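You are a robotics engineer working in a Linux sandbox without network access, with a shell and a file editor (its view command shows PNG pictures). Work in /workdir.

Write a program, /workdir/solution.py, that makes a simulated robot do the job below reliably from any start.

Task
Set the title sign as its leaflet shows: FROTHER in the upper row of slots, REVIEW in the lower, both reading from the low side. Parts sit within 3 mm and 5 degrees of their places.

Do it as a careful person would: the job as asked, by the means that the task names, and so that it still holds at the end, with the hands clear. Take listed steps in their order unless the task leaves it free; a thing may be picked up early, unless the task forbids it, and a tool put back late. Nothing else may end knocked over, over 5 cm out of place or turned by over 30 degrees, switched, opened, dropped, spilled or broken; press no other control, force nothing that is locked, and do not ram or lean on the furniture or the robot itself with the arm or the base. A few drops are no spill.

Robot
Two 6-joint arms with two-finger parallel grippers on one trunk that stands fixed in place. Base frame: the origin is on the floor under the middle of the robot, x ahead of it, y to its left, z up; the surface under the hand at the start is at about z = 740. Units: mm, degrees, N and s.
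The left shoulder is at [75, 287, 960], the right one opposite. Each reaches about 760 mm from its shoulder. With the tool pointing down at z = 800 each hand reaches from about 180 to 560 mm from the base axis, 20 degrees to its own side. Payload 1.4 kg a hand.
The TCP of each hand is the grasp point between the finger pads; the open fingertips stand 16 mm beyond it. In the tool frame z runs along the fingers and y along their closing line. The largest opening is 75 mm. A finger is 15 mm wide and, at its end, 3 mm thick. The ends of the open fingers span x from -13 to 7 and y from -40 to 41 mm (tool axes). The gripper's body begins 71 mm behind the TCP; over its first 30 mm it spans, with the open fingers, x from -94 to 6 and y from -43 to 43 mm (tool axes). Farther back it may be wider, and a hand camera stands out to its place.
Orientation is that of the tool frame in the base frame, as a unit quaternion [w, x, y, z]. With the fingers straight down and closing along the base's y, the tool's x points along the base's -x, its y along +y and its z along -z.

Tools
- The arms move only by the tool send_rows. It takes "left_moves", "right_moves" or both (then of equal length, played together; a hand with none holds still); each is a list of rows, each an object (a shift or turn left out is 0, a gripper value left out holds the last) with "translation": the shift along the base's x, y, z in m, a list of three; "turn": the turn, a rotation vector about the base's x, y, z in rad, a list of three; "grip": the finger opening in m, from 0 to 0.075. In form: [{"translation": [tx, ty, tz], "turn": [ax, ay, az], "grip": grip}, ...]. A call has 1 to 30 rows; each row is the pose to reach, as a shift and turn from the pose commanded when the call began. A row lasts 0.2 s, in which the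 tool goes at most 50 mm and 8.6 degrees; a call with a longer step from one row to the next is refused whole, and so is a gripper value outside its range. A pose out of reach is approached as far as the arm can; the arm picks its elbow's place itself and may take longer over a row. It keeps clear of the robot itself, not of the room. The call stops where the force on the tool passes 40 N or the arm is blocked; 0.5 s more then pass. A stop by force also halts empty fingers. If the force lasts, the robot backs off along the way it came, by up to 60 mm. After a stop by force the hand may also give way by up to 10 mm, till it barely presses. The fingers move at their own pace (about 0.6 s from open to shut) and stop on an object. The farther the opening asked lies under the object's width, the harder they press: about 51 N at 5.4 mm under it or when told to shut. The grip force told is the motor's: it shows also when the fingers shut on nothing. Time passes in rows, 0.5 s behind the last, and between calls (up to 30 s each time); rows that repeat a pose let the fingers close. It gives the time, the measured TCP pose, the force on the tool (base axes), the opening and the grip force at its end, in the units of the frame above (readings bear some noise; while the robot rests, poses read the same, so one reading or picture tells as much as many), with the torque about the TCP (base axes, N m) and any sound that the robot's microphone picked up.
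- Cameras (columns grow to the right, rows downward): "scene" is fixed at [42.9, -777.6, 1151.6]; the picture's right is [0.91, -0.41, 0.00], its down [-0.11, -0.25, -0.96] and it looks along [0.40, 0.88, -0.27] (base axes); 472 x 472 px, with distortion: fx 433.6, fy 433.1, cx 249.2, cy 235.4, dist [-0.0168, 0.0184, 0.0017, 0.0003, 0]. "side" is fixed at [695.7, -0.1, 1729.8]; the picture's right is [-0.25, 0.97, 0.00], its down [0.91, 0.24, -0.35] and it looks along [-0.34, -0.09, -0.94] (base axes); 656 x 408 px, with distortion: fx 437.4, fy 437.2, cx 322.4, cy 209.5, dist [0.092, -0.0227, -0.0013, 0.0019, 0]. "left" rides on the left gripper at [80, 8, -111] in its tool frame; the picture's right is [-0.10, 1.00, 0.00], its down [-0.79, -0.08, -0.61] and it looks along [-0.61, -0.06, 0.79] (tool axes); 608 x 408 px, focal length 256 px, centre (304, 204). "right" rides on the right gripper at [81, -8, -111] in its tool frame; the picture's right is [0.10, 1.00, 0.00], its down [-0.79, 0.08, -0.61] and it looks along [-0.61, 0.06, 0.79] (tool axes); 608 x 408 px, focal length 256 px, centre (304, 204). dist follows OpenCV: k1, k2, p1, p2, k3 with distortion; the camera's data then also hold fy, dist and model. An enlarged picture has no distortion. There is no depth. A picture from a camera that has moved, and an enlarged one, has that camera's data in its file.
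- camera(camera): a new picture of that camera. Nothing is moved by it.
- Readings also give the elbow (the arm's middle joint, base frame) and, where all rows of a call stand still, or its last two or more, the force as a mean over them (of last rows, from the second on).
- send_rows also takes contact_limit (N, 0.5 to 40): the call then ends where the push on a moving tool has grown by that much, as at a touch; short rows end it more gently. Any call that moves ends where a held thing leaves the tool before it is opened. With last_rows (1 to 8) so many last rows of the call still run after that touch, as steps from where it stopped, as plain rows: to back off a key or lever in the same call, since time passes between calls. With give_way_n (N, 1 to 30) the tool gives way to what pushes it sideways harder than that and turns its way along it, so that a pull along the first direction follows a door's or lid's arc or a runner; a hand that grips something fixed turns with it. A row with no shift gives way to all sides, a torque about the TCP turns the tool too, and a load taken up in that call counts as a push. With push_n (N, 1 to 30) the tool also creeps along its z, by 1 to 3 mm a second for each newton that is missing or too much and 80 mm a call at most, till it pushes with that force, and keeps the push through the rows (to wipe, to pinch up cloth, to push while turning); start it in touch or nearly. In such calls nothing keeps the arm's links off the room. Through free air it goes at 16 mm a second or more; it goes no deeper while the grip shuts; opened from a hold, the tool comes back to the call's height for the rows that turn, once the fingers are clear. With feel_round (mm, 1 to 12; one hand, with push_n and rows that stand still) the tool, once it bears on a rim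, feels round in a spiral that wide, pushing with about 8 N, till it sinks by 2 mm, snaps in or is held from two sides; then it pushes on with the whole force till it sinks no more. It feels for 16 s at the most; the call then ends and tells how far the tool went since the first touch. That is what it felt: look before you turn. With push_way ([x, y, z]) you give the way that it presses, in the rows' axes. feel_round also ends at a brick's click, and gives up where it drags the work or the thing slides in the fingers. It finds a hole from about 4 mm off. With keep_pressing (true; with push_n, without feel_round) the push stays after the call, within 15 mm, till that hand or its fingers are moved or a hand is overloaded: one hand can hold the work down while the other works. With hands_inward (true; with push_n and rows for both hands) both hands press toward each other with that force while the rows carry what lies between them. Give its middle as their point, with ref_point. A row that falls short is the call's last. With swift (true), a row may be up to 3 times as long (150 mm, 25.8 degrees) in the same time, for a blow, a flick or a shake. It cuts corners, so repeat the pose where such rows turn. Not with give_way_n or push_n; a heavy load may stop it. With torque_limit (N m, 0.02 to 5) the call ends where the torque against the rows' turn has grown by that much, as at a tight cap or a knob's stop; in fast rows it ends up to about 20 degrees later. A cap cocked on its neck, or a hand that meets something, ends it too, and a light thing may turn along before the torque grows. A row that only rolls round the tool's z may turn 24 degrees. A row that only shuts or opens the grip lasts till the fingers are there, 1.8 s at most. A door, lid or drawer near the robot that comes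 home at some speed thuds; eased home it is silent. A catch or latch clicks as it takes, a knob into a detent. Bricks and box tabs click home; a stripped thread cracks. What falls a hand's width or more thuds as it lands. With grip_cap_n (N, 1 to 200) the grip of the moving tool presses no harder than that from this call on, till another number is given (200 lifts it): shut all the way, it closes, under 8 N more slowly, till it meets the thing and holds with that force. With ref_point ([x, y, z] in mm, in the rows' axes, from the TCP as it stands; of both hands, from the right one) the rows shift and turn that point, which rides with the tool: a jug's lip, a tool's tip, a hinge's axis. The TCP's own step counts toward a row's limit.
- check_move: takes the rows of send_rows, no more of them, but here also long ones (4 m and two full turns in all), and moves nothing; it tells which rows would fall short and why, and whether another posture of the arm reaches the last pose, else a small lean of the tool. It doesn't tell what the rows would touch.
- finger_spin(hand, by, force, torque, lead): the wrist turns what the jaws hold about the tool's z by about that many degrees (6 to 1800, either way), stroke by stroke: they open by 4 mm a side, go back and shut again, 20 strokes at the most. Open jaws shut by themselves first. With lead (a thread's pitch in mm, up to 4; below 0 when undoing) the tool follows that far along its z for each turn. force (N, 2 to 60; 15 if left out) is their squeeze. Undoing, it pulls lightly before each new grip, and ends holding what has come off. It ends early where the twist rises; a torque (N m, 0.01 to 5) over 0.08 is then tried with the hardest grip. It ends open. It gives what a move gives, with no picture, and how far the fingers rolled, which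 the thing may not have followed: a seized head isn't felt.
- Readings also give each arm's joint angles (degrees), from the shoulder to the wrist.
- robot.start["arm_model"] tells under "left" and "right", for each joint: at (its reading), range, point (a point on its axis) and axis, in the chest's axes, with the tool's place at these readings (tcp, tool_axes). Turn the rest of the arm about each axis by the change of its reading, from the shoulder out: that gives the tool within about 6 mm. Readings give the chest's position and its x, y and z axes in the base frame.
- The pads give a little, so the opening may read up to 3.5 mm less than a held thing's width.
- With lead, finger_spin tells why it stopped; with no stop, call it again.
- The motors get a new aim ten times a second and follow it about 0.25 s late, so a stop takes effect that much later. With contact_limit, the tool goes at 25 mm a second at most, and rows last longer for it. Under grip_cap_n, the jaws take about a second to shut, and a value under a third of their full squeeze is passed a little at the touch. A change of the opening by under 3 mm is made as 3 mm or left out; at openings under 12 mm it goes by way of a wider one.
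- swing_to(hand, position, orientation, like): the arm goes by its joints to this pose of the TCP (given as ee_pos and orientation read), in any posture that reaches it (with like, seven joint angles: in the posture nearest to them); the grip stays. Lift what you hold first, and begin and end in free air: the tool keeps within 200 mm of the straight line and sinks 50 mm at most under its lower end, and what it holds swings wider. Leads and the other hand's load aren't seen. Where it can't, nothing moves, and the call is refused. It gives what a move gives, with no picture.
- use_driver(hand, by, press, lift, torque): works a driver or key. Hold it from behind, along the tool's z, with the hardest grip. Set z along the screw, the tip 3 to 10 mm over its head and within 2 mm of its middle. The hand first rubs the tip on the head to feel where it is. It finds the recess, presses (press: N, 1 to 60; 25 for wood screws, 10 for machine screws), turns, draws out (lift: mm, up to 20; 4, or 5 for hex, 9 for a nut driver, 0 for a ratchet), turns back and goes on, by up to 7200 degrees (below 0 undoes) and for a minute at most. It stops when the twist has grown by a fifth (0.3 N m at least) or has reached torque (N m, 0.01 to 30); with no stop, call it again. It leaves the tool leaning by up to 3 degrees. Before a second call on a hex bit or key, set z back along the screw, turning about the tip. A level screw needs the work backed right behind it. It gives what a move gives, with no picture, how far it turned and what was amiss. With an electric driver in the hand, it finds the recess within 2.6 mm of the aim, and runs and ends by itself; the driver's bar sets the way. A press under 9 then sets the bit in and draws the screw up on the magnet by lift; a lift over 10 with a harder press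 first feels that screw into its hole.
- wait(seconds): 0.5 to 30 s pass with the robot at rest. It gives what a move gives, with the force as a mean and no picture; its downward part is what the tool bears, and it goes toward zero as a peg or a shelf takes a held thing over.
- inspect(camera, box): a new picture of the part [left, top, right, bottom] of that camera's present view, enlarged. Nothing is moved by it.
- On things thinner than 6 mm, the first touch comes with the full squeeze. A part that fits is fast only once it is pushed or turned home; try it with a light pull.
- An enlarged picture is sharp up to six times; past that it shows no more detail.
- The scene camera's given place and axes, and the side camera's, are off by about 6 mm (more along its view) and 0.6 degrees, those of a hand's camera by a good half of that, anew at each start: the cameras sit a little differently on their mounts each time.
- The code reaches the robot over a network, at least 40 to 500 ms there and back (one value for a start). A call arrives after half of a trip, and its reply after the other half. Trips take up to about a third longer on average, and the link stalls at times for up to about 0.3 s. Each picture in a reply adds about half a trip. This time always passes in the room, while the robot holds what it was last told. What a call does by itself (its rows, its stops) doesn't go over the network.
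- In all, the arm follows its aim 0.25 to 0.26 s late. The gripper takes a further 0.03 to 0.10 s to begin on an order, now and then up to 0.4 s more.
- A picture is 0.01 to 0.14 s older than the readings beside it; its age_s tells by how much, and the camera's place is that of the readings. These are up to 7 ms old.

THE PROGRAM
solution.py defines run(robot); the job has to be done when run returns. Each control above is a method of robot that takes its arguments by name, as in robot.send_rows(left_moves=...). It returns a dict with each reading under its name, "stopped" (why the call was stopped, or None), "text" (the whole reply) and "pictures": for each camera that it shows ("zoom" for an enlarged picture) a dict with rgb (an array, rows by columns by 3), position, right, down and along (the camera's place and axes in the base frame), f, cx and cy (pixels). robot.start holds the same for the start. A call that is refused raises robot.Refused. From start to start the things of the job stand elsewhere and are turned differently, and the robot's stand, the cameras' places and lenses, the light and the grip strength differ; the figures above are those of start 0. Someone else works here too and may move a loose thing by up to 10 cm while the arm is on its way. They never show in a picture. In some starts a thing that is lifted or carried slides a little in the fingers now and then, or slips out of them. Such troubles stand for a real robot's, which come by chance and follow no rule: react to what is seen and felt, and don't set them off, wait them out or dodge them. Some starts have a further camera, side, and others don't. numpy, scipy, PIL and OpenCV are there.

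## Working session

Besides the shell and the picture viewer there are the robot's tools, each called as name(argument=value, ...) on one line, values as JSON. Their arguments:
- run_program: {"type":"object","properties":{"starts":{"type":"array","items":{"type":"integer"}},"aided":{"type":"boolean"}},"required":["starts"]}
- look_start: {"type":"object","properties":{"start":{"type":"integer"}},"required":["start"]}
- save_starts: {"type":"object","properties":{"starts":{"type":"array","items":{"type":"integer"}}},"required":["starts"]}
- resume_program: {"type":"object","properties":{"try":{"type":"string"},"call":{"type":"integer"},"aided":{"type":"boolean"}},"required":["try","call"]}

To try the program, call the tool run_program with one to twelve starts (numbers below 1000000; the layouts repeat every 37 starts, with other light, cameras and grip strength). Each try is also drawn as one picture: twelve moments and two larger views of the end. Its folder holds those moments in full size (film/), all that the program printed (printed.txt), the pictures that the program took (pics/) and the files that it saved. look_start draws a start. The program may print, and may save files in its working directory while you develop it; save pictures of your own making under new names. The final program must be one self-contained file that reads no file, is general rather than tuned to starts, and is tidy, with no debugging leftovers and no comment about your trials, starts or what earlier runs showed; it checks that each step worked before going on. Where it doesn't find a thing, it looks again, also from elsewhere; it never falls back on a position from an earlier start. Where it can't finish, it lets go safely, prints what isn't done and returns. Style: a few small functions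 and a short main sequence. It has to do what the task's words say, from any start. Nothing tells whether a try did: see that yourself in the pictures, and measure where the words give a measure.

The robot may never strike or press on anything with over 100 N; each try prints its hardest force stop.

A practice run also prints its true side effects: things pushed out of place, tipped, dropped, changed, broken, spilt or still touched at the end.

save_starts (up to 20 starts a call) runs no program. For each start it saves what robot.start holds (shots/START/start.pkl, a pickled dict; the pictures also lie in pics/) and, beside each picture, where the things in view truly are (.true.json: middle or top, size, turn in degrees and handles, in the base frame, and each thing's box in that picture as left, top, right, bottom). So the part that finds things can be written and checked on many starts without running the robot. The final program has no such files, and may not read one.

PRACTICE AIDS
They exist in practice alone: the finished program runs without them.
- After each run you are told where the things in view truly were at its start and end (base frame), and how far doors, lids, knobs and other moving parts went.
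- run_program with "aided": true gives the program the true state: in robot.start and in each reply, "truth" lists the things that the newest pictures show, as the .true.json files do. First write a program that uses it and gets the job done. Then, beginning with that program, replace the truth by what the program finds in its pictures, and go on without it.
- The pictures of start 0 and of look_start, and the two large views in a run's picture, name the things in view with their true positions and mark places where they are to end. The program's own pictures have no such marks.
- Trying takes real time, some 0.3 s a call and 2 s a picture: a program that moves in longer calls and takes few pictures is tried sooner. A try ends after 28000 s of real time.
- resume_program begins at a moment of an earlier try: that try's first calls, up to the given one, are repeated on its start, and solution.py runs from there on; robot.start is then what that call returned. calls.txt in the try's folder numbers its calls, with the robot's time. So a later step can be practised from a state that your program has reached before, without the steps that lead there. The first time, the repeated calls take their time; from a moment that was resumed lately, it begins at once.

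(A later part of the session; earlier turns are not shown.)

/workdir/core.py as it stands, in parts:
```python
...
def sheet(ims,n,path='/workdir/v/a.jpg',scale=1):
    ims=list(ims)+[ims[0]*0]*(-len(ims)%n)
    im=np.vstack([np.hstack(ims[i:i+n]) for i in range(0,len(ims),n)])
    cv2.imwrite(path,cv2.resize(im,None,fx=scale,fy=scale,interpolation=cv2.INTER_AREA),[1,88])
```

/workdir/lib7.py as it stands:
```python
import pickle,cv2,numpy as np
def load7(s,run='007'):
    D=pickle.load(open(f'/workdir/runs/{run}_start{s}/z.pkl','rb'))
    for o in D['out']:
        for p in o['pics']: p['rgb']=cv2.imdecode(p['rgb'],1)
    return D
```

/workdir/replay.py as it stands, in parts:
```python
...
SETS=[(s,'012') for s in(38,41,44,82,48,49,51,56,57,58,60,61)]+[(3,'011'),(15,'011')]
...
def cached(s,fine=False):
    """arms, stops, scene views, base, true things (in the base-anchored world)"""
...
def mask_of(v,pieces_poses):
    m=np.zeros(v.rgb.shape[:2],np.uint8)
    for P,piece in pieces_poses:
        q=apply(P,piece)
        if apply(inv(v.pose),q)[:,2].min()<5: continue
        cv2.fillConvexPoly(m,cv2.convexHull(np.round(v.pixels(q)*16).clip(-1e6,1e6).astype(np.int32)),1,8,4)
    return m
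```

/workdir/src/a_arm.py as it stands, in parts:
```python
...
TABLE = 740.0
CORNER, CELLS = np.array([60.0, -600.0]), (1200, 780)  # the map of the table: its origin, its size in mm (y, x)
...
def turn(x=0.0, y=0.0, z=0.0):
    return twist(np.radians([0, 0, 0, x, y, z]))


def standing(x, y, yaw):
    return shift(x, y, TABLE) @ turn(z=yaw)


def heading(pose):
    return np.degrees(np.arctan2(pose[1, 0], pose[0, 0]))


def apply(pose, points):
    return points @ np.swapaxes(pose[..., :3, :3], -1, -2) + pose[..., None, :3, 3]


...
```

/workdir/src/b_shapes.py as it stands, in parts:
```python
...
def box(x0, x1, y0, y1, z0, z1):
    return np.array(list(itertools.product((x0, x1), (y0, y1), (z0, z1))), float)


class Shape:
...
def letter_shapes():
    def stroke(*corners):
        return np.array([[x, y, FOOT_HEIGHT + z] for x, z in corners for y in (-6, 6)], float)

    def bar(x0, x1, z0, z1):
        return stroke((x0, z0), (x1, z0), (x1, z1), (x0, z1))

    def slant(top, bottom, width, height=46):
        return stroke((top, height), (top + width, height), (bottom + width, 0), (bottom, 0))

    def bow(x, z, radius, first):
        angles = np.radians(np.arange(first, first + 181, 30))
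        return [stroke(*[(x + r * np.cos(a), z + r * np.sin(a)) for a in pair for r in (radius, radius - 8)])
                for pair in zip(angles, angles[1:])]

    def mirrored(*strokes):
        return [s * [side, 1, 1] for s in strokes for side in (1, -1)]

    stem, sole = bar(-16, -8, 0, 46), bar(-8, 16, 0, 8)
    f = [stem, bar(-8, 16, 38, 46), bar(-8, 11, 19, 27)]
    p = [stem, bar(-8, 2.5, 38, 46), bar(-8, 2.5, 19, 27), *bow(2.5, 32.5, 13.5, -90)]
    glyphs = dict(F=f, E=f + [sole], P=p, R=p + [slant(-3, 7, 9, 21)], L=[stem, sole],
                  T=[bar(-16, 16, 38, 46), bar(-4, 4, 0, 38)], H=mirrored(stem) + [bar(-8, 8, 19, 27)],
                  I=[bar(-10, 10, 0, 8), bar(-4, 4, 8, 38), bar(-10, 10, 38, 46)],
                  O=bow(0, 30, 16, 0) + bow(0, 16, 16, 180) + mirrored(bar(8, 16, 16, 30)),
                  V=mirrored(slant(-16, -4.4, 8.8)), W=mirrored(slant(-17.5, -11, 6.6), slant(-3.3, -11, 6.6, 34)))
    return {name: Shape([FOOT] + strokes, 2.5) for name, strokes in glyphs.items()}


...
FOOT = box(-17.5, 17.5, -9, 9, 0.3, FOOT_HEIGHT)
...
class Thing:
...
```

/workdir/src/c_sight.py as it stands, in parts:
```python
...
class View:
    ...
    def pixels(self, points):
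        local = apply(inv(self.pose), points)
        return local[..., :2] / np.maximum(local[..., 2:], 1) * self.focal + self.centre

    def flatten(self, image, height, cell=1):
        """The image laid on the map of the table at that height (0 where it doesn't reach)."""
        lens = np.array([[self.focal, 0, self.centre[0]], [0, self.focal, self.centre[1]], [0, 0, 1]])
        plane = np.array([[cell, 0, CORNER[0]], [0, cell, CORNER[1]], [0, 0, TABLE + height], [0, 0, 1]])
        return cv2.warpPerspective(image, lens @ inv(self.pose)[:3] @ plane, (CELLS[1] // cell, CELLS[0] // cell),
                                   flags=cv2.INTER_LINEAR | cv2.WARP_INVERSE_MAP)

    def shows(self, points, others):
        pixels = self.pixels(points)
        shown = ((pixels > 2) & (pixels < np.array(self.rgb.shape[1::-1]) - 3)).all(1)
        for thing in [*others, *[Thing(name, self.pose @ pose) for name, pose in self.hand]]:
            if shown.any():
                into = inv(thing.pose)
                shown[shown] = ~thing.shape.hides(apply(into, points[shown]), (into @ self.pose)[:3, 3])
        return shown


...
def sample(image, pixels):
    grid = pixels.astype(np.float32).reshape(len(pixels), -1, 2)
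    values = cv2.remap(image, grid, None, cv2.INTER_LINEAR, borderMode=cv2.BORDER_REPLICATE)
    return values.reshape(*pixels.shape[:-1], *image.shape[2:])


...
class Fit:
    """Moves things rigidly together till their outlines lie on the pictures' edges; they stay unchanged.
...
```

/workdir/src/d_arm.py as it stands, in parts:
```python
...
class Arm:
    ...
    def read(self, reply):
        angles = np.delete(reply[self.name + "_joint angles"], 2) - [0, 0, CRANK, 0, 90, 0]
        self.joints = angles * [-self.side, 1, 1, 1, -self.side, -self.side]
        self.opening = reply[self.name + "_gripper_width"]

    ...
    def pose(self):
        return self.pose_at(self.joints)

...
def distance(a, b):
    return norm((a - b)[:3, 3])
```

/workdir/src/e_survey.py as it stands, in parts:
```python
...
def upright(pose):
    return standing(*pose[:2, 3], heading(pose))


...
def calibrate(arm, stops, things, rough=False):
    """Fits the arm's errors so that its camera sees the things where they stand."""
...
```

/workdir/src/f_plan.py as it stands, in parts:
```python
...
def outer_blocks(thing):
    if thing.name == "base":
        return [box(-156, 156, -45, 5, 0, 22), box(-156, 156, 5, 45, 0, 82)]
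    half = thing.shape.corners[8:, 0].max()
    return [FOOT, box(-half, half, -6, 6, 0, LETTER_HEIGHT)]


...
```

View /workdir/v/a.png

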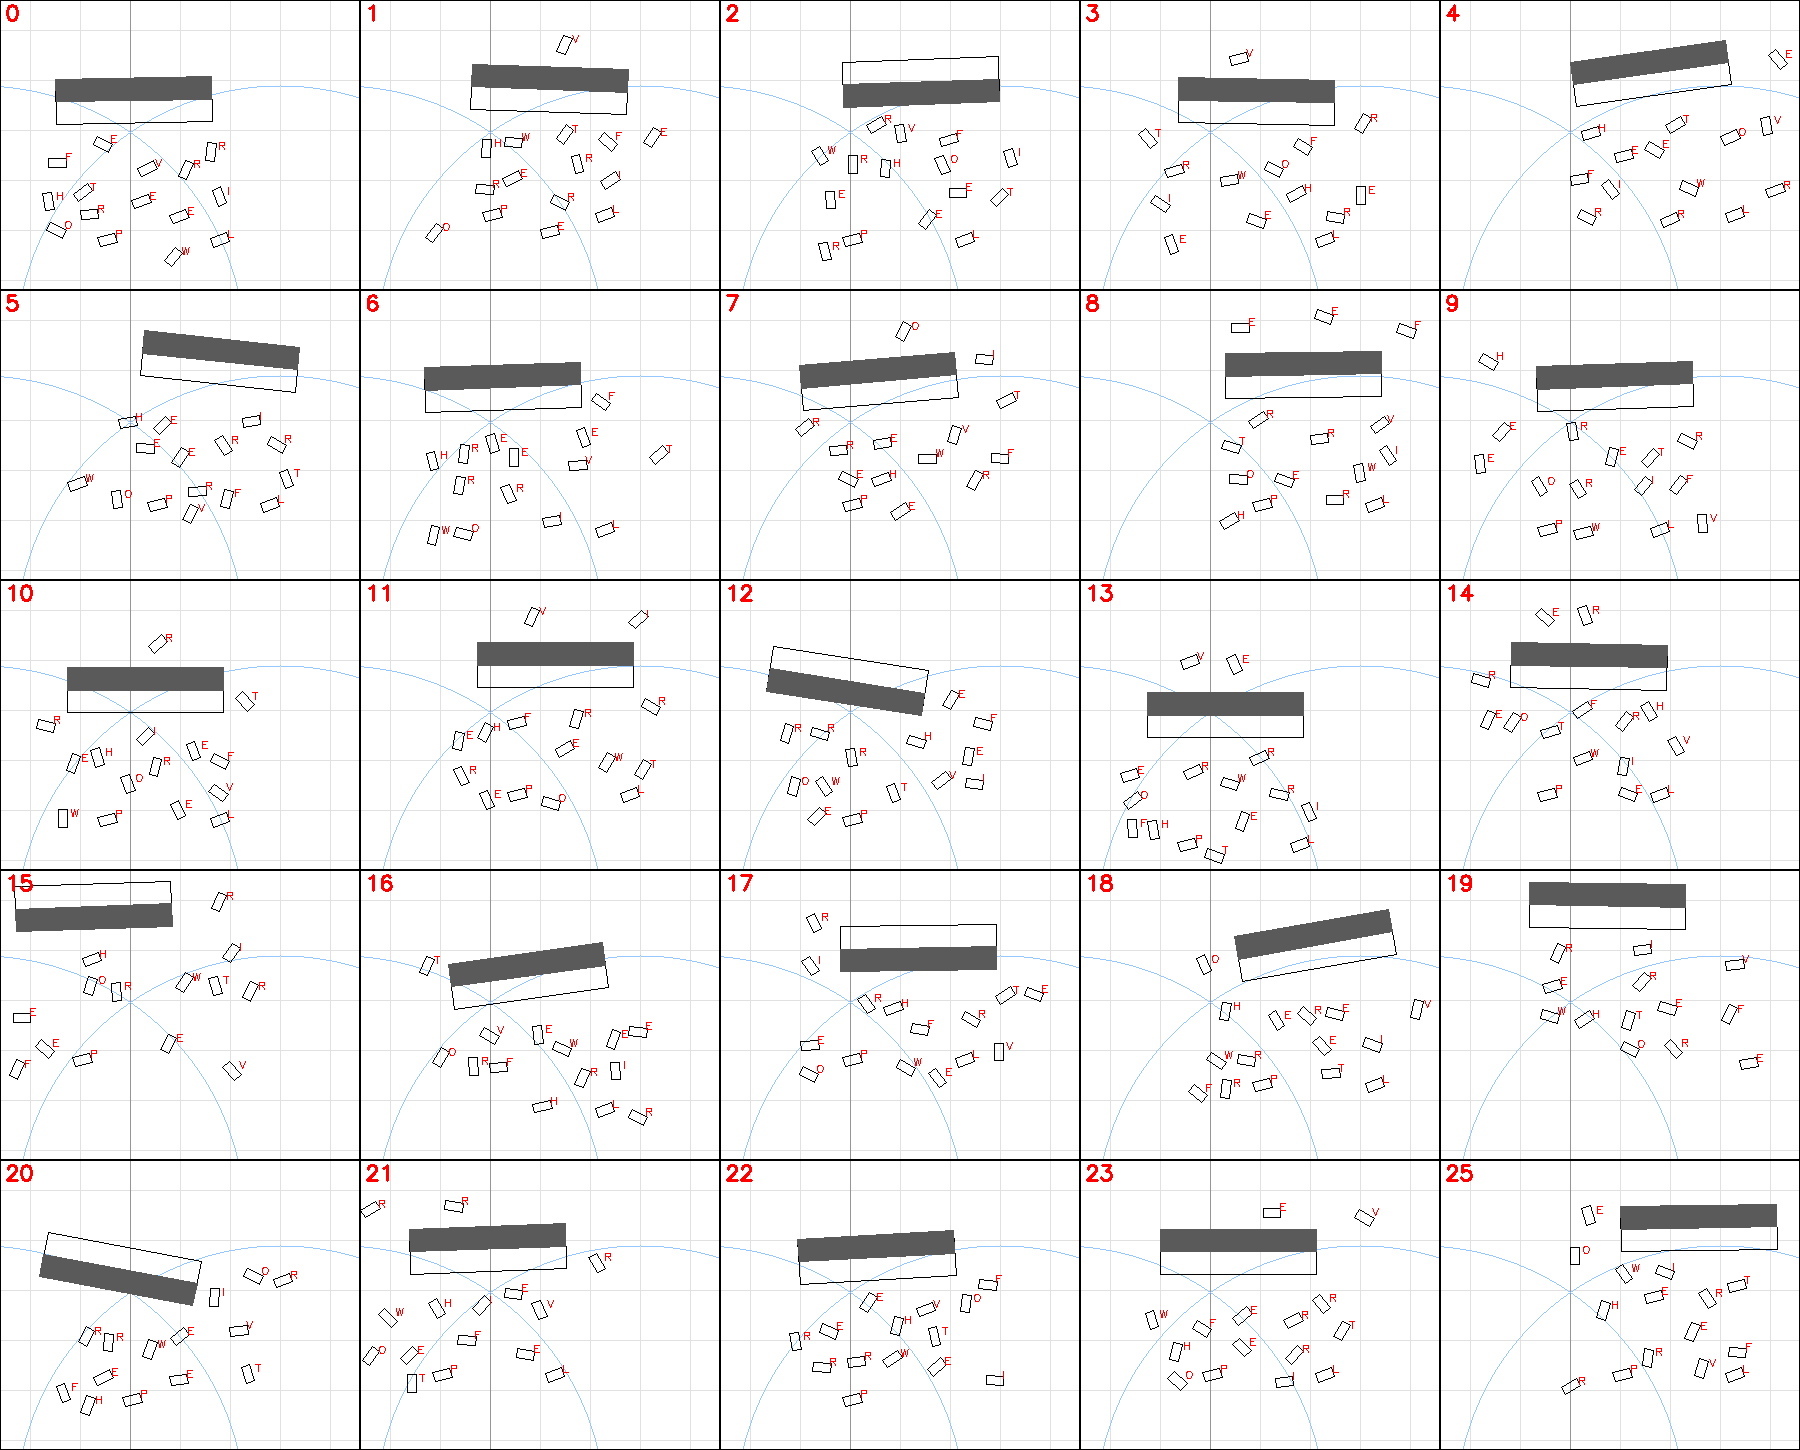

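```bash
cd /workdir; export OMP_NUM_THREADS=1; cp v/a.png v/layouts.png
cat > t23.py <<'E'
from replay import *
cols=[]
for col,s in enumerate((38,44,49,57,60,3)):
    arms,stops,scene,base,TW=cached(s,True);ims=[]
    for row,views in enumerate(([v for x in stops if x.arm is arms[0] for v in x.views],scene)):
        C={k:[] for k in('other','table','brass')}
        for v in views:
            L=np.log(cv2.GaussianBlur(v.rgb.astype(np.float32),(0,0),1.2)+10);F=np.stack([L[...,0]-L[...,1],L[...,2]-L[...,1],L[...,1]],-1)
            g=mask_of(v,[(t.pose,p) for t in TW[1:] for p in t.shape.pieces[1:]]);f=mask_of(v,[(t.pose,FOOT) for t in TW[1:]]);b=mask_of(v,[(base.pose,p) for p in base.shape.pieces])
            tb=mask_of(v,[(np.eye(4),box(250,600,-150,150,740,740))]);K=np.ones((5,5))
            al=cv2.dilate(g|f|b,K)
            C['brass'].append(F[(cv2.erode(g,K)>0)&(b==0)]);C['table'].append(F[(tb>0)&(al==0)]);C['other'].append(F[(tb==0)&(cv2.dilate(g,K)==0)])
        A=np.full((250,250,3),255,np.uint8);B=A.copy()
        for im in(A,B): im[0]=im[:,0]=0
        A[83]=A[:,125]=200
        for k,c in zip(C,((0,0,0),(0,190,0),(0,0,255))):
            X=np.vstack(C[k]);X=X[np.random.randint(len(X),size=4000)]
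            ix=lambda a,lo,hi:np.clip((a-lo)/(hi-lo)*250,0,249).astype(int)
            A[ix(X[:,1],.3,-.6),ix(X[:,0],-.4,.4)]=c;B[ix(X[:,2],5.7,3.5),ix(X[:,0]-X[:,1],-.4,.8)]=c
        ims+=[A,B]
    cols.append(np.vstack(ims))
cv2.imwrite('v/a.png',np.hstack(cols))
E
python t23.py
```

```text
(no output)
```

View /workdir/v/a.png

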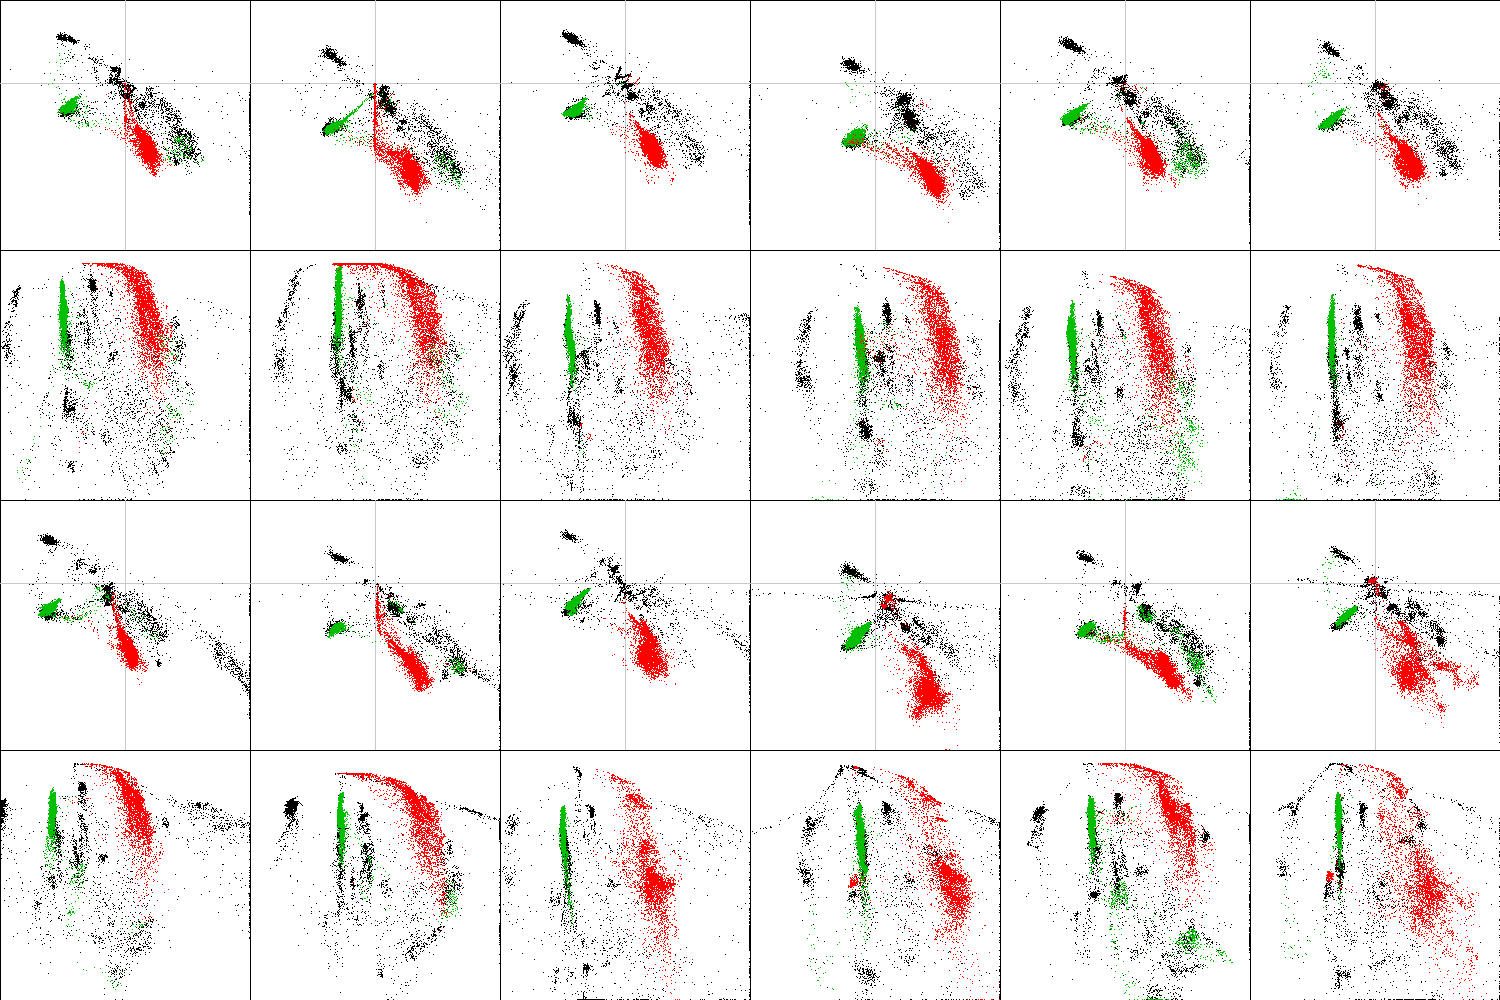

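```bash
cd /workdir; export OMP_NUM_THREADS=1
git init -q . 2>/dev/null; printf 'runs\nshots\nv\ncache\n*.pkl\npics\nstart0\n__pycache__\n' > .gitignore; git add -A >/dev/null 2>&1; git -c user.name=a -c user.email=a@b commit -qm wip 2>&1 | tail -1
cat > src/g_letters.py <<'E'


# ---------------------------------------------------------------- finding the letters

def tints(view):
    logs = np.log(cv2.GaussianBlur(view.rgb.astype(np.float32), (0, 0), 1.2) + 10)
    return logs[..., ::2] - logs[..., 1:2]


def table_tint(views):
    """The commonest tint that one camera sees on the table before the robot."""
    spots = np.array(list(itertools.product(range(280, 600, 8), range(-220, 160, 8), [TABLE])))
    seen = np.vstack([sample(tints(view), view.pixels(spots))[view.shows(spots, [])] for view in views])
    crowd = (norm(seen[::7, None] - seen[::23], axis=2) < 0.03).sum(1)
    return np.median(seen[norm(seen - seen[::7][crowd.argmax()], axis=1) < 0.06], axis=0)


def colours(view):
    """How much each pixel looks like brass, and like bare table."""
    red, blue = np.moveaxis(tints(view) - view.table, -1, 0)
    brass = np.exp(-((red + 0.4 * blue - 0.19) / 0.07) ** 4 - ((blue + 0.17) / 0.17) ** 4)
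    return np.dstack([np.maximum(brass, 0.7 * (view.rgb[..., 0] > 250)), np.exp(-((red ** 2 + blue ** 2) / 0.007) ** 2)])


def unshaded(view, base, height, cell):
    """Where the view shows the map at that height, past the base."""
    shown = view.flatten(np.ones(view.rgb.shape[:2], np.float32), height, cell)
    eye = view.pose[:3, 3] - [0, 0, TABLE + height]
    for block in outer_blocks(base):
        if block[:, 2].max() > height:
            corners = apply(base.pose, block) - [0, 0, TABLE + height]
            shadow = eye + (corners - eye) * eye[2] / (eye[2] - np.maximum(corners[:, 2:], 0))
            cv2.fillConvexPoly(shown, cv2.convexHull(((shadow[:, :2] - CORNER) / cell).astype(np.int32)), 0)
    return shown * (apply(inv(view.pose), view.pose[:3, 3] * [1, 1, 0])[2] > -1e9)


def carve(views, base, heights, cell=2):
    """For each height the share of the views in which a place of the map looks like brass, and like table."""
    votes = np.zeros((len(heights), CELLS[0] // cell, CELLS[1] // cell, 3), np.float32)
    for view in views:
        image = np.dstack([colours(view), np.ones(view.rgb.shape[:2])]).astype(np.float32)
        for layer, height in zip(votes, heights):
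            layer += view.flatten(image, height, cell) * unshaded(view, base, height, cell)[..., None]
    return votes[..., :2] / (votes[..., 2:] + 0.4), votes[..., 2]
E
python - <<'E'
s=open('src/c_sight.py').read()
s=s.replace("""        return cv2.warpPerspective(image, lens @ inv(self.pose)[:3] @ plane, (CELLS[1] // cell, CELLS[0] // cell),
                                   flags=cv2.INTER_LINEAR | cv2.WARP_INVERSE_MAP)
""","""        x, y, depth = (np.arange(CELLS[1] // cell, dtype=np.float32) * a + np.arange(CELLS[0] // cell, dtype=np.float32)[:, None] * b + c
                       for a, b, c in (lens @ inv(self.pose)[:3] @ plane).astype(np.float32))
        depth = np.maximum(depth, 1e-3)
        return cv2.remap(image, x / depth, y / depth, cv2.INTER_LINEAR)
""")
open('src/c_sight.py','w').write(s)
s=open('src/g_letters.py').read()
s=s.replace("return shown * (apply(inv(view.pose), view.pose[:3, 3] * [1, 1, 0])[2] > -1e9)","return shown")
open('src/g_letters.py','w').write(s)
E
cat >> replay.py <<'E'
def tint_all(arms,stops,scene):
    for V in [scene]+[[v for x in stops if x.arm is a for v in x.views] for a in arms]:
        t=table_tint(V)
        for v in V: v.table=t
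    return scene+[v for x in stops for v in x.views]
E
cat > t24.py <<'E'
from replay import *
ims=[]
for s,_ in SETS[:]:
    arms,stops,scene,base,TW=cached(s);t=time.time();V=tint_all(arms,stops,scene)
    sh,n=carve(V,base,(22,30,38,46,54));m=(sh[...,0]**3).mean(0)
    g,n0=carve(V,base,(0,))
    im=np.dstack([m*0,g[0,...,1]*.5,m*1.6]).clip(0,1);im=(im*255).astype(np.uint8)
    for l in TW[1:]: cv2.circle(im,tuple(((l.pose[:2,3]-CORNER)/2).astype(int)),13,(255,100,0),1)
    ims.append(im[60:460,30:370].transpose(1,0,2)[::-1,::-1].copy());print(s,'%.1f'%(time.time()-t),end=' ')
sheet(ims,4,scale=1.1)
E
python t24.py
```

```text
bash: line 70: git: command not found
38 5.1 41 4.7 44 5.1 82 5.1 48 4.8 49 5.1 51 4.7 56 4.8 57 4.7 58 5.2 60 4.8 61 3.6 3 3.9 15 3.8 
```

View /workdir/v/a.jpg

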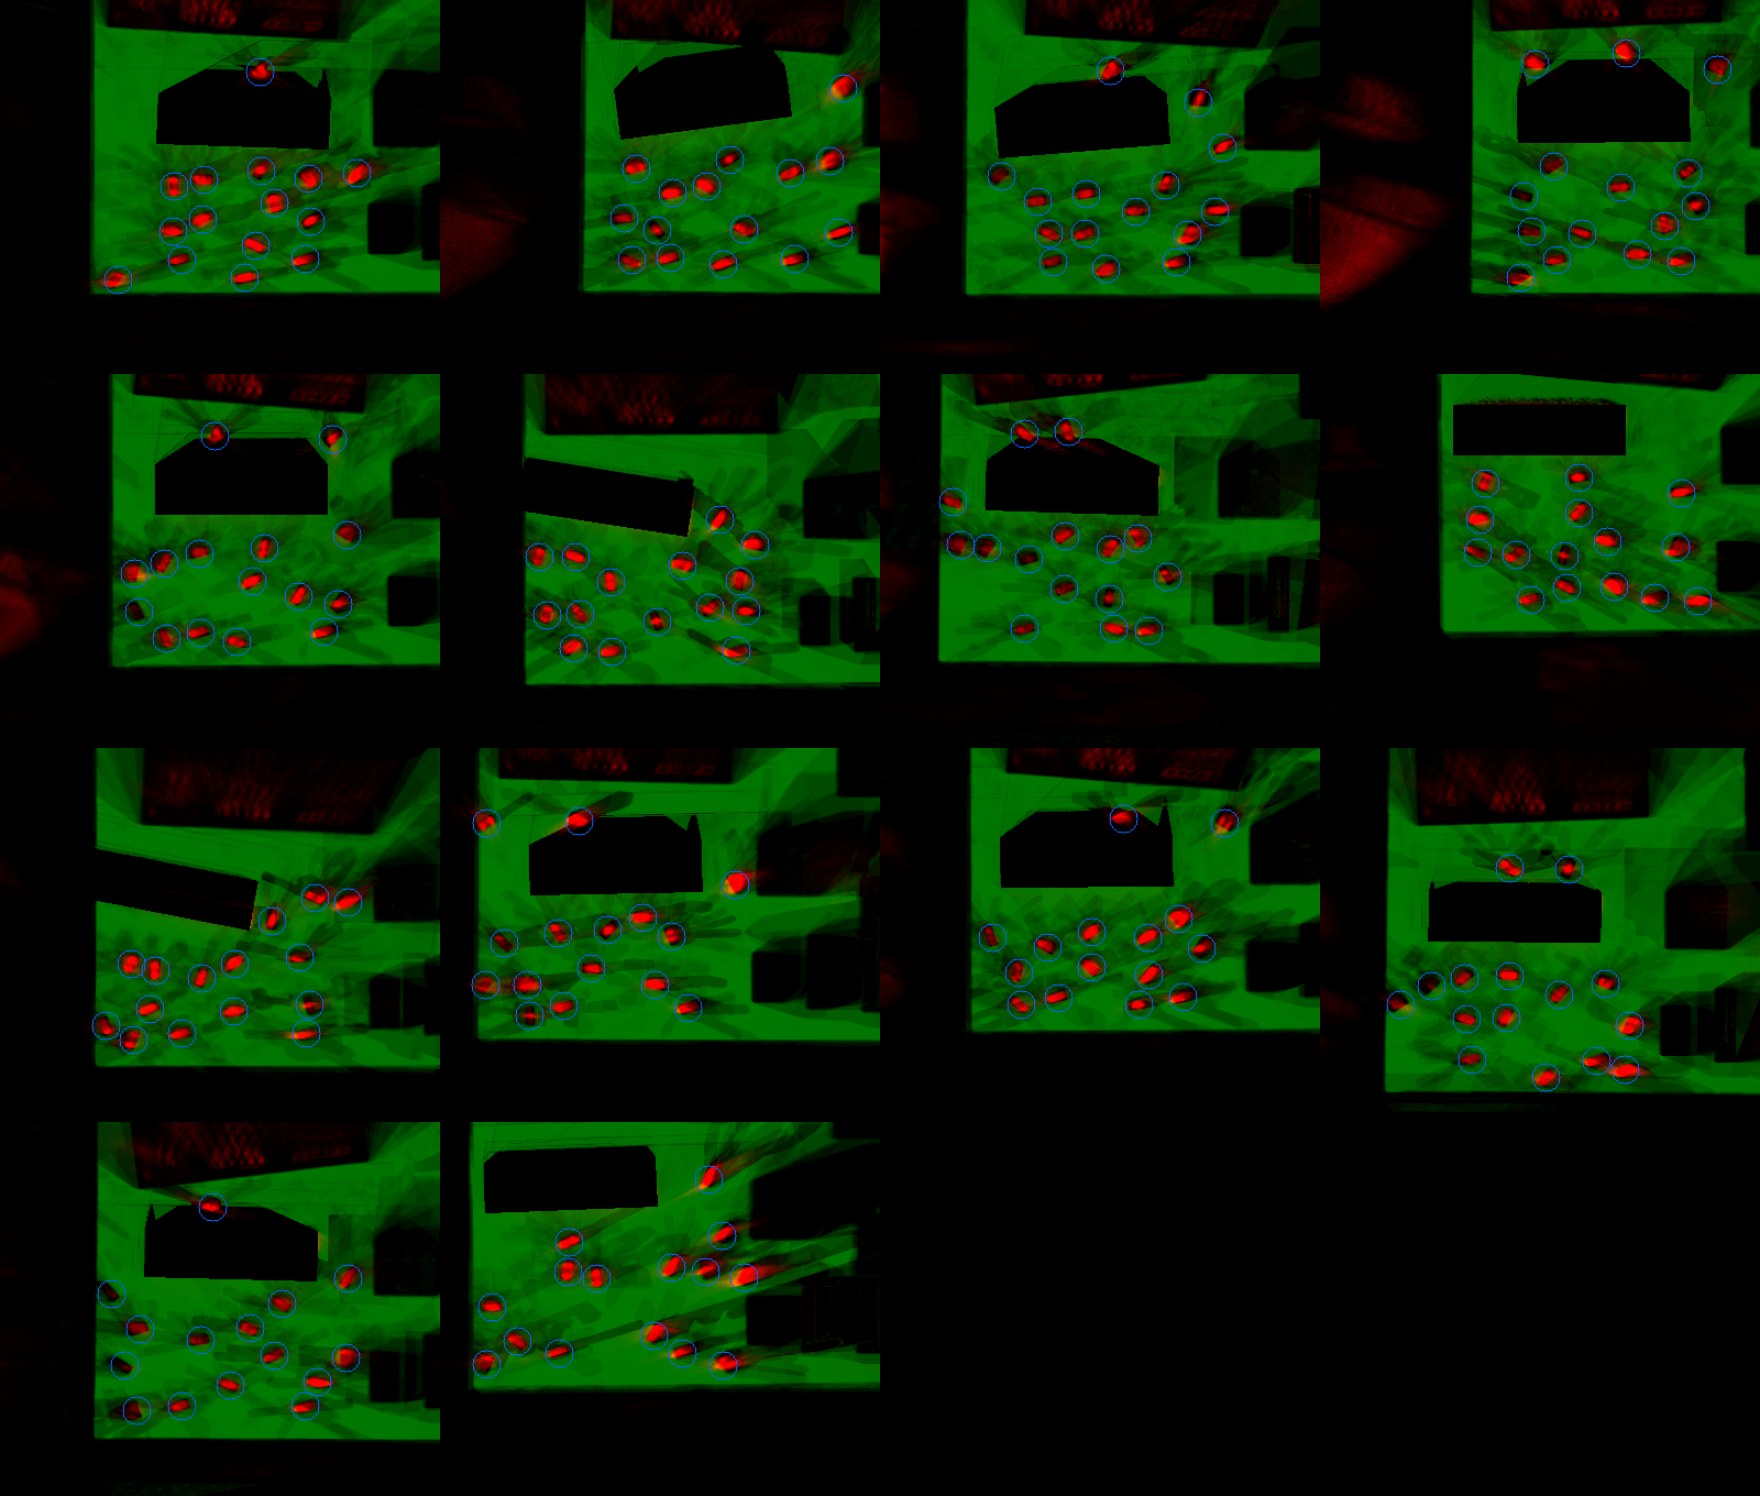

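```bash
cd /workdir; export OMP_NUM_THREADS=1; rm -f .gitignore; mkdir -p bak
python - <<'E'
s=open('src/b_shapes.py').read()
s=s.replace("W=mirrored(slant(-17.5, -11, 6.6), slant(-3.3, -11, 6.6, 34)))","W=mirrored(slant(-17.5, -11, 6.6), slant(-3.3, -11, 6.6, 34)),\n                  blank=[bar(-16, 16, 0, 46)])")
open('src/b_shapes.py','w').write(s)
s=open('src/g_letters.py').read()
s=s.replace("""        image = np.dstack([colours(view), np.ones(view.rgb.shape[:2])]).astype(np.float32)
""","""        image = cv2.dilate(np.dstack([colours(view), np.ones(view.rgb.shape[:2])]).astype(np.float32), np.ones((3, 3)))
""")
s+='''

ON_TABLE = [5, 5, 0.3, 0.1, 0.1, 12]  # how far a standing letter may be off its guess
SYMMETRIC, LOPSIDED = "HIOTVW", "EFLPR"


def merit(fit):
    return (fit.support - 0.25) * (fit.count + 10)


def showing(views, pose, things):
    return [view for view in views if view.shows(apply(pose, box(-9, 9, -9, 9, 25, 60)), things[:1]).any()]


def near(things, pose, reach=170):
    return [thing for thing in things if distance(thing.pose, pose) < reach + thing.shape.radius]


def readings(views, pose, others, reaches=(5, 3)):
    """The fits of all letters, either way round, at about that pose, the best first."""
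    trials = [Thing(name, pose @ turn(z=yaw)) for name in SYMMETRIC + LOPSIDED for yaw in (0, 180)[:1 + (name in LOPSIDED)]]
    fits = [(Fit(views, [trial], ON_TABLE, reaches, others), trial.name) for trial in trials]
    return sorted([(merit(fit), Thing(name, fit.pose)) for fit, name in fits], key=lambda pair: -pair[0])


def brass_spots(views, base):
    shares, seen = carve(views, base, (22, 30, 38, 46, 54))
    brass = cv2.GaussianBlur((shares[..., 0] ** 3).mean(0), (0, 0), 3)
    green = carve(views, base, (0,))[0][0, ..., 1] > 0.4
    peaks = (brass == ndimage.maximum_filter(brass, 25)) & (brass > 0.06) & ndimage.maximum_filter(green, 31)
    return [(CORNER + 2 * np.array([x, y]), brass[y, x]) for y, x in np.argwhere(peaks)]
'''
open('src/g_letters.py','w').write(s)
E
cat > t25.py <<'E'
from replay import *
def yawerr(a,b,m=180): return (heading(a)-heading(b)+m/2)%m-m/2
for s,_ in SETS[int(sys.argv[1])::2]:
    arms,stops,scene,base,TW=cached(s);t=time.time();V=tint_all(arms,stops,scene)
    sp=brass_spots(V,base);t1=time.time();line=[];fals=[];hit=set()
    for xy,b in sp:
        VV=showing(V,standing(*xy,0),[base])
        if not VV: continue
        f=max((Fit(VV,[Thing('blank',standing(*xy,y))],ON_TABLE,(8,5,3),[base]) for y in range(0,180,30)),key=merit)
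        l=min(TW[1:],key=lambda l:norm(l.pose[:2,3]-xy));d=norm(l.pose[:2,3]-xy)
        if d<18:
            hit.add(id(l));e=distance(f.pose,l.pose);ye=yawerr(f.pose,l.pose)
            if e>3.5 or abs(ye)>6 or b<.12: line.append('%s b%.2f d%.0f e%.0f y%.0f s%.2f n%d'%(l.name,b,d,e,ye,f.support,len(VV)))
        else: fals.append('%.2f/%.2f'%(b,f.support))
    print(s,len(hit),'of',len(TW)-1,'%.0f+%.0fs'%(t1-t,time.time()-t1),line,'false',*fals)
E
python t25.py 0 > o0 & python t25.py 1 > o1; wait; cat o0 o1
```

```text
38 15 of 15 5+9s ['H b0.56 d8 e8 y-1 s0.21 n18', 'O b0.55 d8 e4 y-3 s0.27 n8'] false 0.19/0.13 0.09/0.09 0.08/0.11 0.06/0.07 0.14/0.12 0.15/0.13
44 15 of 15 5+9s ['R b0.59 d9 e8 y-0 s0.23 n10', 'H b0.44 d7 e7 y-1 s0.24 n17'] false 0.08/0.22 0.11/0.09 0.09/0.19 0.07/0.09 0.06/0.11 0.14/0.15
48 15 of 15 4+9s ['L b0.57 d10 e5 y-8 s0.19 n10'] false 0.19/0.14 0.08/0.08 0.17/0.13 0.14/0.13 0.06/0.05
51 15 of 15 4+7s ['H b0.51 d8 e8 y-0 s0.23 n14'] false 0.26/0.26 0.06/0.12 0.13/0.15 0.16/0.13 0.13/0.25 0.13/0.11
57 15 of 15 6+9s ['O b0.57 d9 e10 y1 s0.24 n13', 'L b0.54 d12 e18 y-19 s0.19 n8', 'P b0.56 d8 e6 y1 s0.22 n13', 'H b0.52 d11 e9 y0 s0.20 n9', 'F b0.51 d9 e6 y6 s0.22 n9'] false 0.07/0.16 0.14/0.12 0.10/0.07
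60 15 of 15 6+8s ['L b0.58 d12 e5 y-6 s0.23 n7', 'O b0.48 d6 e5 y4 s0.20 n13', 'H b0.40 d7 e7 y-6 s0.19 n15'] false 0.08/0.13 0.16/0.16
3 15 of 15 4+8s ['E b0.52 d5 e1 y8 s0.24 n13', 'L b0.57 d10 e3 y-14 s0.27 n11', 'I b0.15 d8 e5 y-0 s0.29 n11'] false 0.09/0.14 0.20/0.18 0.09/0.08 0.07/0.16 0.13/0.13 0.15/0.17 0.11/0.15 0.25/0.15
41 15 of 15 6+8s ['E b0.70 d7 e4 y-0 s0.42 n10'] false 0.07/0.09 0.09/0.13 0.14/0.19 0.06/0.08 0.28/0.19 0.08/0.09
82 15 of 15 4+12s ['L b0.58 d10 e10 y17 s0.14 n14', 'H b0.43 d10 e8 y0 s0.23 n8'] false 0.07/0.09 0.08/0.11 0.06/0.08 0.17/0.15 0.09/0.10 0.16/0.16 0.08/0.16 0.07/0.16
49 15 of 15 4+7s ['L b0.59 d11 e4 y-15 s0.28 n9'] false 0.09/0.14 0.13/0.13 0.22/0.12 0.09/0.02 0.09/0.05
56 15 of 15 5+7s ['L b0.55 d12 e9 y15 s0.18 n10', 'H b0.49 d10 e8 y-3 s0.25 n15', 'W b0.35 d10 e5 y-1 s0.32 n16'] false 0.14/0.14 0.10/0.09 0.08/0.24 0.11/0.15
58 15 of 15 4+7s ['L b0.59 d9 e3 y-9 s0.28 n10', 'H b0.52 d9 e7 y1 s0.23 n18'] false 0.10/0.16 0.13/0.13 0.14/0.13 0.14/0.15
61 15 of 15 5+9s ['L b0.58 d9 e3 y-10 s0.31 n10', 'H b0.58 d9 e12 y-83 s0.19 n14'] false 0.09/0.19 0.10/0.07 0.10/0.15 0.08/0.08 0.07/0.17 0.17/0.12 0.14/0.11
15 15 of 15 4+6s ['R b0.77 d1 e4 y-4 s0.34 n10', 'L b0.53 d8 e7 y-19 s0.21 n7', 'E b0.70 d10 e6 y0 s0.35 n12', 'O b0.61 d7 e4 y-1 s0.22 n17', 'P b0.47 d4 e2 y-9 s0.26 n13', 'F b0.51 d9 e5 y-0 s0.30 n11'] false 0.12/0.13 0.13/0.12 0.13/0.06 0.10/0.11
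```

```bash
cd /workdir; export OMP_NUM_THREADS=1
sed -i 's/blank=\[bar(-16, 16, 0, 46)\])/blank=[bar(-16, 16, 0, 46)], foot=[])/' src/b_shapes.py
sed -i "s/Thing('blank',standing(\*xy,y))\],ON_TABLE,(8,5,3)/Thing('foot',standing(*xy,y))],ON_TABLE,(14,8,5,3)/; s/e>3.5 or abs(ye)>6 or b<.12/e>3.5 or abs(ye)>6 or f.support<.25/" t25.py
python t25.py 0 > o0 & python t25.py 1 > o1; wait; cat o0 o1
```

```text
38 15 of 15 6+12s ['V b0.58 d4 e4 y10 s0.30 n16'] false 0.19/0.20 0.09/0.15 0.08/0.20 0.06/0.14 0.14/0.11 0.15/0.18
44 15 of 15 6+9s [] false 0.08/0.20 0.11/0.16 0.09/0.17 0.07/0.23 0.06/0.18 0.14/0.09
48 15 of 15 5+10s [] false 0.19/0.22 0.08/0.14 0.17/0.12 0.14/0.11 0.06/0.13
51 15 of 15 5+10s ['E b0.55 d2 e3 y-6 s0.33 n15'] false 0.26/0.29 0.06/0.22 0.13/0.23 0.16/0.08 0.13/0.15 0.13/0.13
57 15 of 15 5+9s [] false 0.07/0.24 0.14/0.07 0.10/0.05
60 15 of 15 5+5s ['L b0.58 d12 e1 y16 s0.16 n7'] false 0.08/0.14 0.16/0.15
3 15 of 15 4+7s [] false 0.09/0.20 0.20/0.24 0.09/0.23 0.07/0.30 0.13/0.06 0.15/0.16 0.11/0.08 0.25/0.18
41 15 of 15 6+10s [] false 0.07/0.16 0.09/0.21 0.14/0.11 0.06/0.08 0.28/0.13 0.08/0.09
82 15 of 15 5+11s ['L b0.58 d10 e5 y9 s0.19 n14'] false 0.07/0.18 0.08/0.18 0.06/0.08 0.17/0.12 0.09/0.09 0.16/0.09 0.08/0.17 0.07/0.23
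49 15 of 15 5+10s [] false 0.09/0.16 0.13/0.15 0.22/0.10 0.09/0.12 0.09/0.09
56 15 of 15 5+9s [] false 0.14/0.19 0.10/0.19 0.08/0.27 0.11/0.16
58 15 of 15 5+9s [] false 0.10/0.21 0.13/0.16 0.14/0.13 0.14/0.16
61 15 of 15 5+9s [] false 0.09/0.18 0.10/0.16 0.10/0.32 0.08/0.21 0.07/0.24 0.17/0.14 0.14/0.14
15 15 of 15 5+10s ['R b0.77 d1 e4 y-4 s0.33 n10', 'I b0.66 d0 e4 y-0 s0.29 n10', 'P b0.47 d4 e3 y6 s0.26 n13'] false 0.12/0.13 0.13/0.13 0.13/0.08 0.10/0.10
```

```bash
cd /workdir; export OMP_NUM_THREADS=1
cat >> src/g_letters.py <<'E'


def first_guesses(views, base):
    letters = []
    for spot, brass in brass_spots(views, base):
        close = showing(views, standing(*spot, 0), [base])
        if close:
            foot = max((Fit(close, [Thing("foot", standing(*spot, yaw))], ON_TABLE, (14, 8, 5, 3), [base])
                        for yaw in range(0, 180, 30)), key=merit)
            if foot.support > 0.25 or brass > 0.25:
                letters.append(Thing("foot", upright(foot.pose)))
    return letters


def name_letters(views, base, guesses, reaches):
    letters = []
    for guess in guesses:
        others = [base] + [thing for thing in near(guesses, guess.pose) if thing is not guess]
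        found = readings(showing(views, guess.pose, [base]), guess.pose, others, reaches)
        found[0][1].found = found
        letters.append(found[0][1])
    return letters


def align(views, things):
    """Shifts the views of one camera so that they show the things where they stand."""
    fit = Fit(views, things, [3, 3, 3, 0.5, 0.5, 0.5], (8, 5, 3))
    if fit.support > 0.35:
        for view in views:
            view.pose = inv(fit.move) @ view.pose
    return fit
E
cat > t26.py <<'E'
from replay import *
def yawerr(a,b,m=180): return (heading(a)-heading(b)+m/2)%m-m/2
def report(tag,L,TW):
    bad=[];E=[];M=[];fals=[]
    for x in L:
        l=min(TW[1:],key=lambda l:distance(l.pose,x.pose));d=distance(l.pose,x.pose);f=x.found
        if d>15: fals.append('%.0f'%f[0][0]);continue
        ye=yawerr(x.pose,l.pose,180 if l.name in SYMMETRIC else 360);E.append((d,abs(ye)));M.append((round(f[0][0]-f[1][0]),round(f[0][0]),l.name+f[1][1].name))
        if x.name!=l.name or abs(ye)>8: bad.append('%s->%s d%.0f y%.0f m%.0f/%.0f'%(l.name,x.name,d,ye,f[0][0],f[1][0]))
    print(s,tag,len(E),np.mean(E,0).round(1),np.max(E,0).round(1),bad,sorted(M)[:3],fals,'%.0fs'%(time.time()-t),flush=True)
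for s,_ in SETS[int(sys.argv[1])::2]:
    arms,stops,scene,base,TW=cached(s);t=time.time();V=tint_all(arms,stops,scene)
    G=first_guesses(V,base)
    L=name_letters(V,base,G,(8,4));report('1',L,TW);L=[l for l in L if l.found[0][0]>10]
    for a in arms: calibrate(a,[x for x in stops if x.arm is a],[base]+L)
    for VV in [scene]+[x.views for x in stops]: align(VV,[base]+L)
    L=name_letters(V,base,L,(5,3));report('2',L,TW)
E
python t26.py 0 > o0 & python t26.py 1 > o1; wait; cat o0 o1
```

```text
38 1 15 [0.9 0.7] [3.4 2.8] ['E->F d1 y0 m381/366'] [(14, 381, 'EE'), (38, 534, 'RP'), (41, 387, 'PR')] [] 44s
38 2 15 [0.9 0.2] [2.9 0.9] [] [(4, 654, 'EF'), (28, 742, 'PR'), (79, 897, 'RP')] [] 69s
44 1 15 [1.1 0.5] [2.1 1.4] [] [(27, 716, 'EF'), (33, 305, 'EF'), (46, 420, 'FE')] [] 25s
44 2 15 [1.  0.5] [1.6 0.8] [] [(47, 1276, 'EF'), (54, 913, 'PR'), (63, 661, 'FE')] [] 44s
48 1 15 [0.9 0.4] [1.9 1.2] [] [(22, 291, 'RP'), (25, 251, 'EF'), (34, 536, 'EF')] [] 36s
48 2 15 [0.8 0.2] [1.3 0.6] [] [(25, 750, 'PR'), (53, 529, 'RP'), (56, 575, 'EF')] [] 55s
51 1 15 [1.4 0.8] [2.5 1.8] [] [(18, 480, 'EF'), (31, 367, 'EF'), (33, 527, 'EF')] ['-12'] 31s
51 2 15 [1.4 0.6] [2.4 1.2] [] [(35, 522, 'EF'), (43, 769, 'EF'), (47, 879, 'EF')] [] 51s
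57 1 15 [0.8 0.7] [1.1 2.2] [] [(24, 357, 'EF'), (33, 370, 'RP'), (34, 421, 'EF')] [] 35s
57 2 15 [0.8 0.3] [1.3 0.6] [] [(46, 729, 'PR'), (52, 625, 'FE'), (61, 876, 'RP')] [] 66s
60 1 15 [1.5 0.5] [2.4 1.5] [] [(3, 161, 'EF'), (31, 236, 'PR'), (35, 274, 'RP')] [] 34s
60 2 15 [1.5 0.3] [2.2 0.9] [] [(6, 193, 'EF'), (57, 534, 'RP'), (57, 799, 'PR')] [] 59s
3 1 15 [1.1 0.4] [3.  1.2] [] [(50, 376, 'PR'), (54, 645, 'EF'), (71, 300, 'EF')] ['-20'] 34s
3 2 15 [0.9 0.2] [1.5 0.5] [] [(62, 690, 'PR'), (71, 567, 'EF'), (93, 1110, 'EF')] [] 62s
41 1 15 [1.2 0.6] [3.6 2.2] [] [(28, 268, 'RP'), (31, 528, 'EF'), (49, 326, 'RP')] ['-75'] 25s
41 2 15 [1.  0.3] [1.7 1.2] [] [(61, 745, 'PR'), (69, 919, 'FE'), (75, 628, 'RP')] [] 41s
82 1 15 [ 1.6 12. ] [  4.6 172.2] ['L->I d5 y-172 m-80/-94'] [(14, -80, 'LL'), (21, 367, 'EF'), (29, 410, 'EF')] [] 37s
82 2 14 [1.4 0.4] [2.1 0.9] [] [(25, 521, 'EF'), (52, 672, 'EF'), (63, 571, 'FE')] [] 55s
49 1 15 [1.1 0.5] [2.4 1.8] [] [(25, 356, 'EF'), (28, 251, 'EF'), (50, 319, 'PR')] [] 28s
49 2 15 [0.9 0.3] [2.  0.6] [] [(20, 605, 'EF'), (59, 801, 'PR'), (80, 1007, 'RP')] [] 49s
56 1 15 [1.2 0.7] [2.7 3.6] [] [(39, 595, 'EF'), (40, 377, 'EF'), (60, 487, 'FE')] ['-4'] 31s
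56 2 15 [1.1 0.3] [2.3 0.6] [] [(54, 1014, 'EF'), (70, 764, 'PR'), (73, 567, 'EF')] [] 56s
58 1 15 [1.7 0.7] [2.8 1.2] [] [(18, 764, 'EF'), (29, 433, 'RP'), (30, 831, 'EF')] [] 36s
58 2 15 [1.6 0.6] [2.5 1. ] [] [(30, 551, 'RP'), (41, 1235, 'EF'), (51, 742, 'PR')] [] 63s
61 1 15 [0.9 0.3] [1.6 0.9] [] [(41, 457, 'EF'), (42, 291, 'RP'), (47, 401, 'EF')] ['-21'] 34s
61 2 15 [0.9 0.2] [1.5 0.5] [] [(41, 380, 'RP'), (54, 649, 'EF'), (63, 629, 'EF')] [] 57s
15 1 15 [2.5 1.3] [4.1 4. ] ['P->R d4 y3 m154/153'] [(1, 154, 'PO'), (10, 257, 'EF'), (33, 200, 'RP')] [] 30s
15 2 15 [2.2 0.8] [3.6 5.6] ['P->L d2 y6 m119/13'] [(60, 617, 'EF'), (66, 547, 'RP'), (67, 805, 'EF')] [] 55s
```

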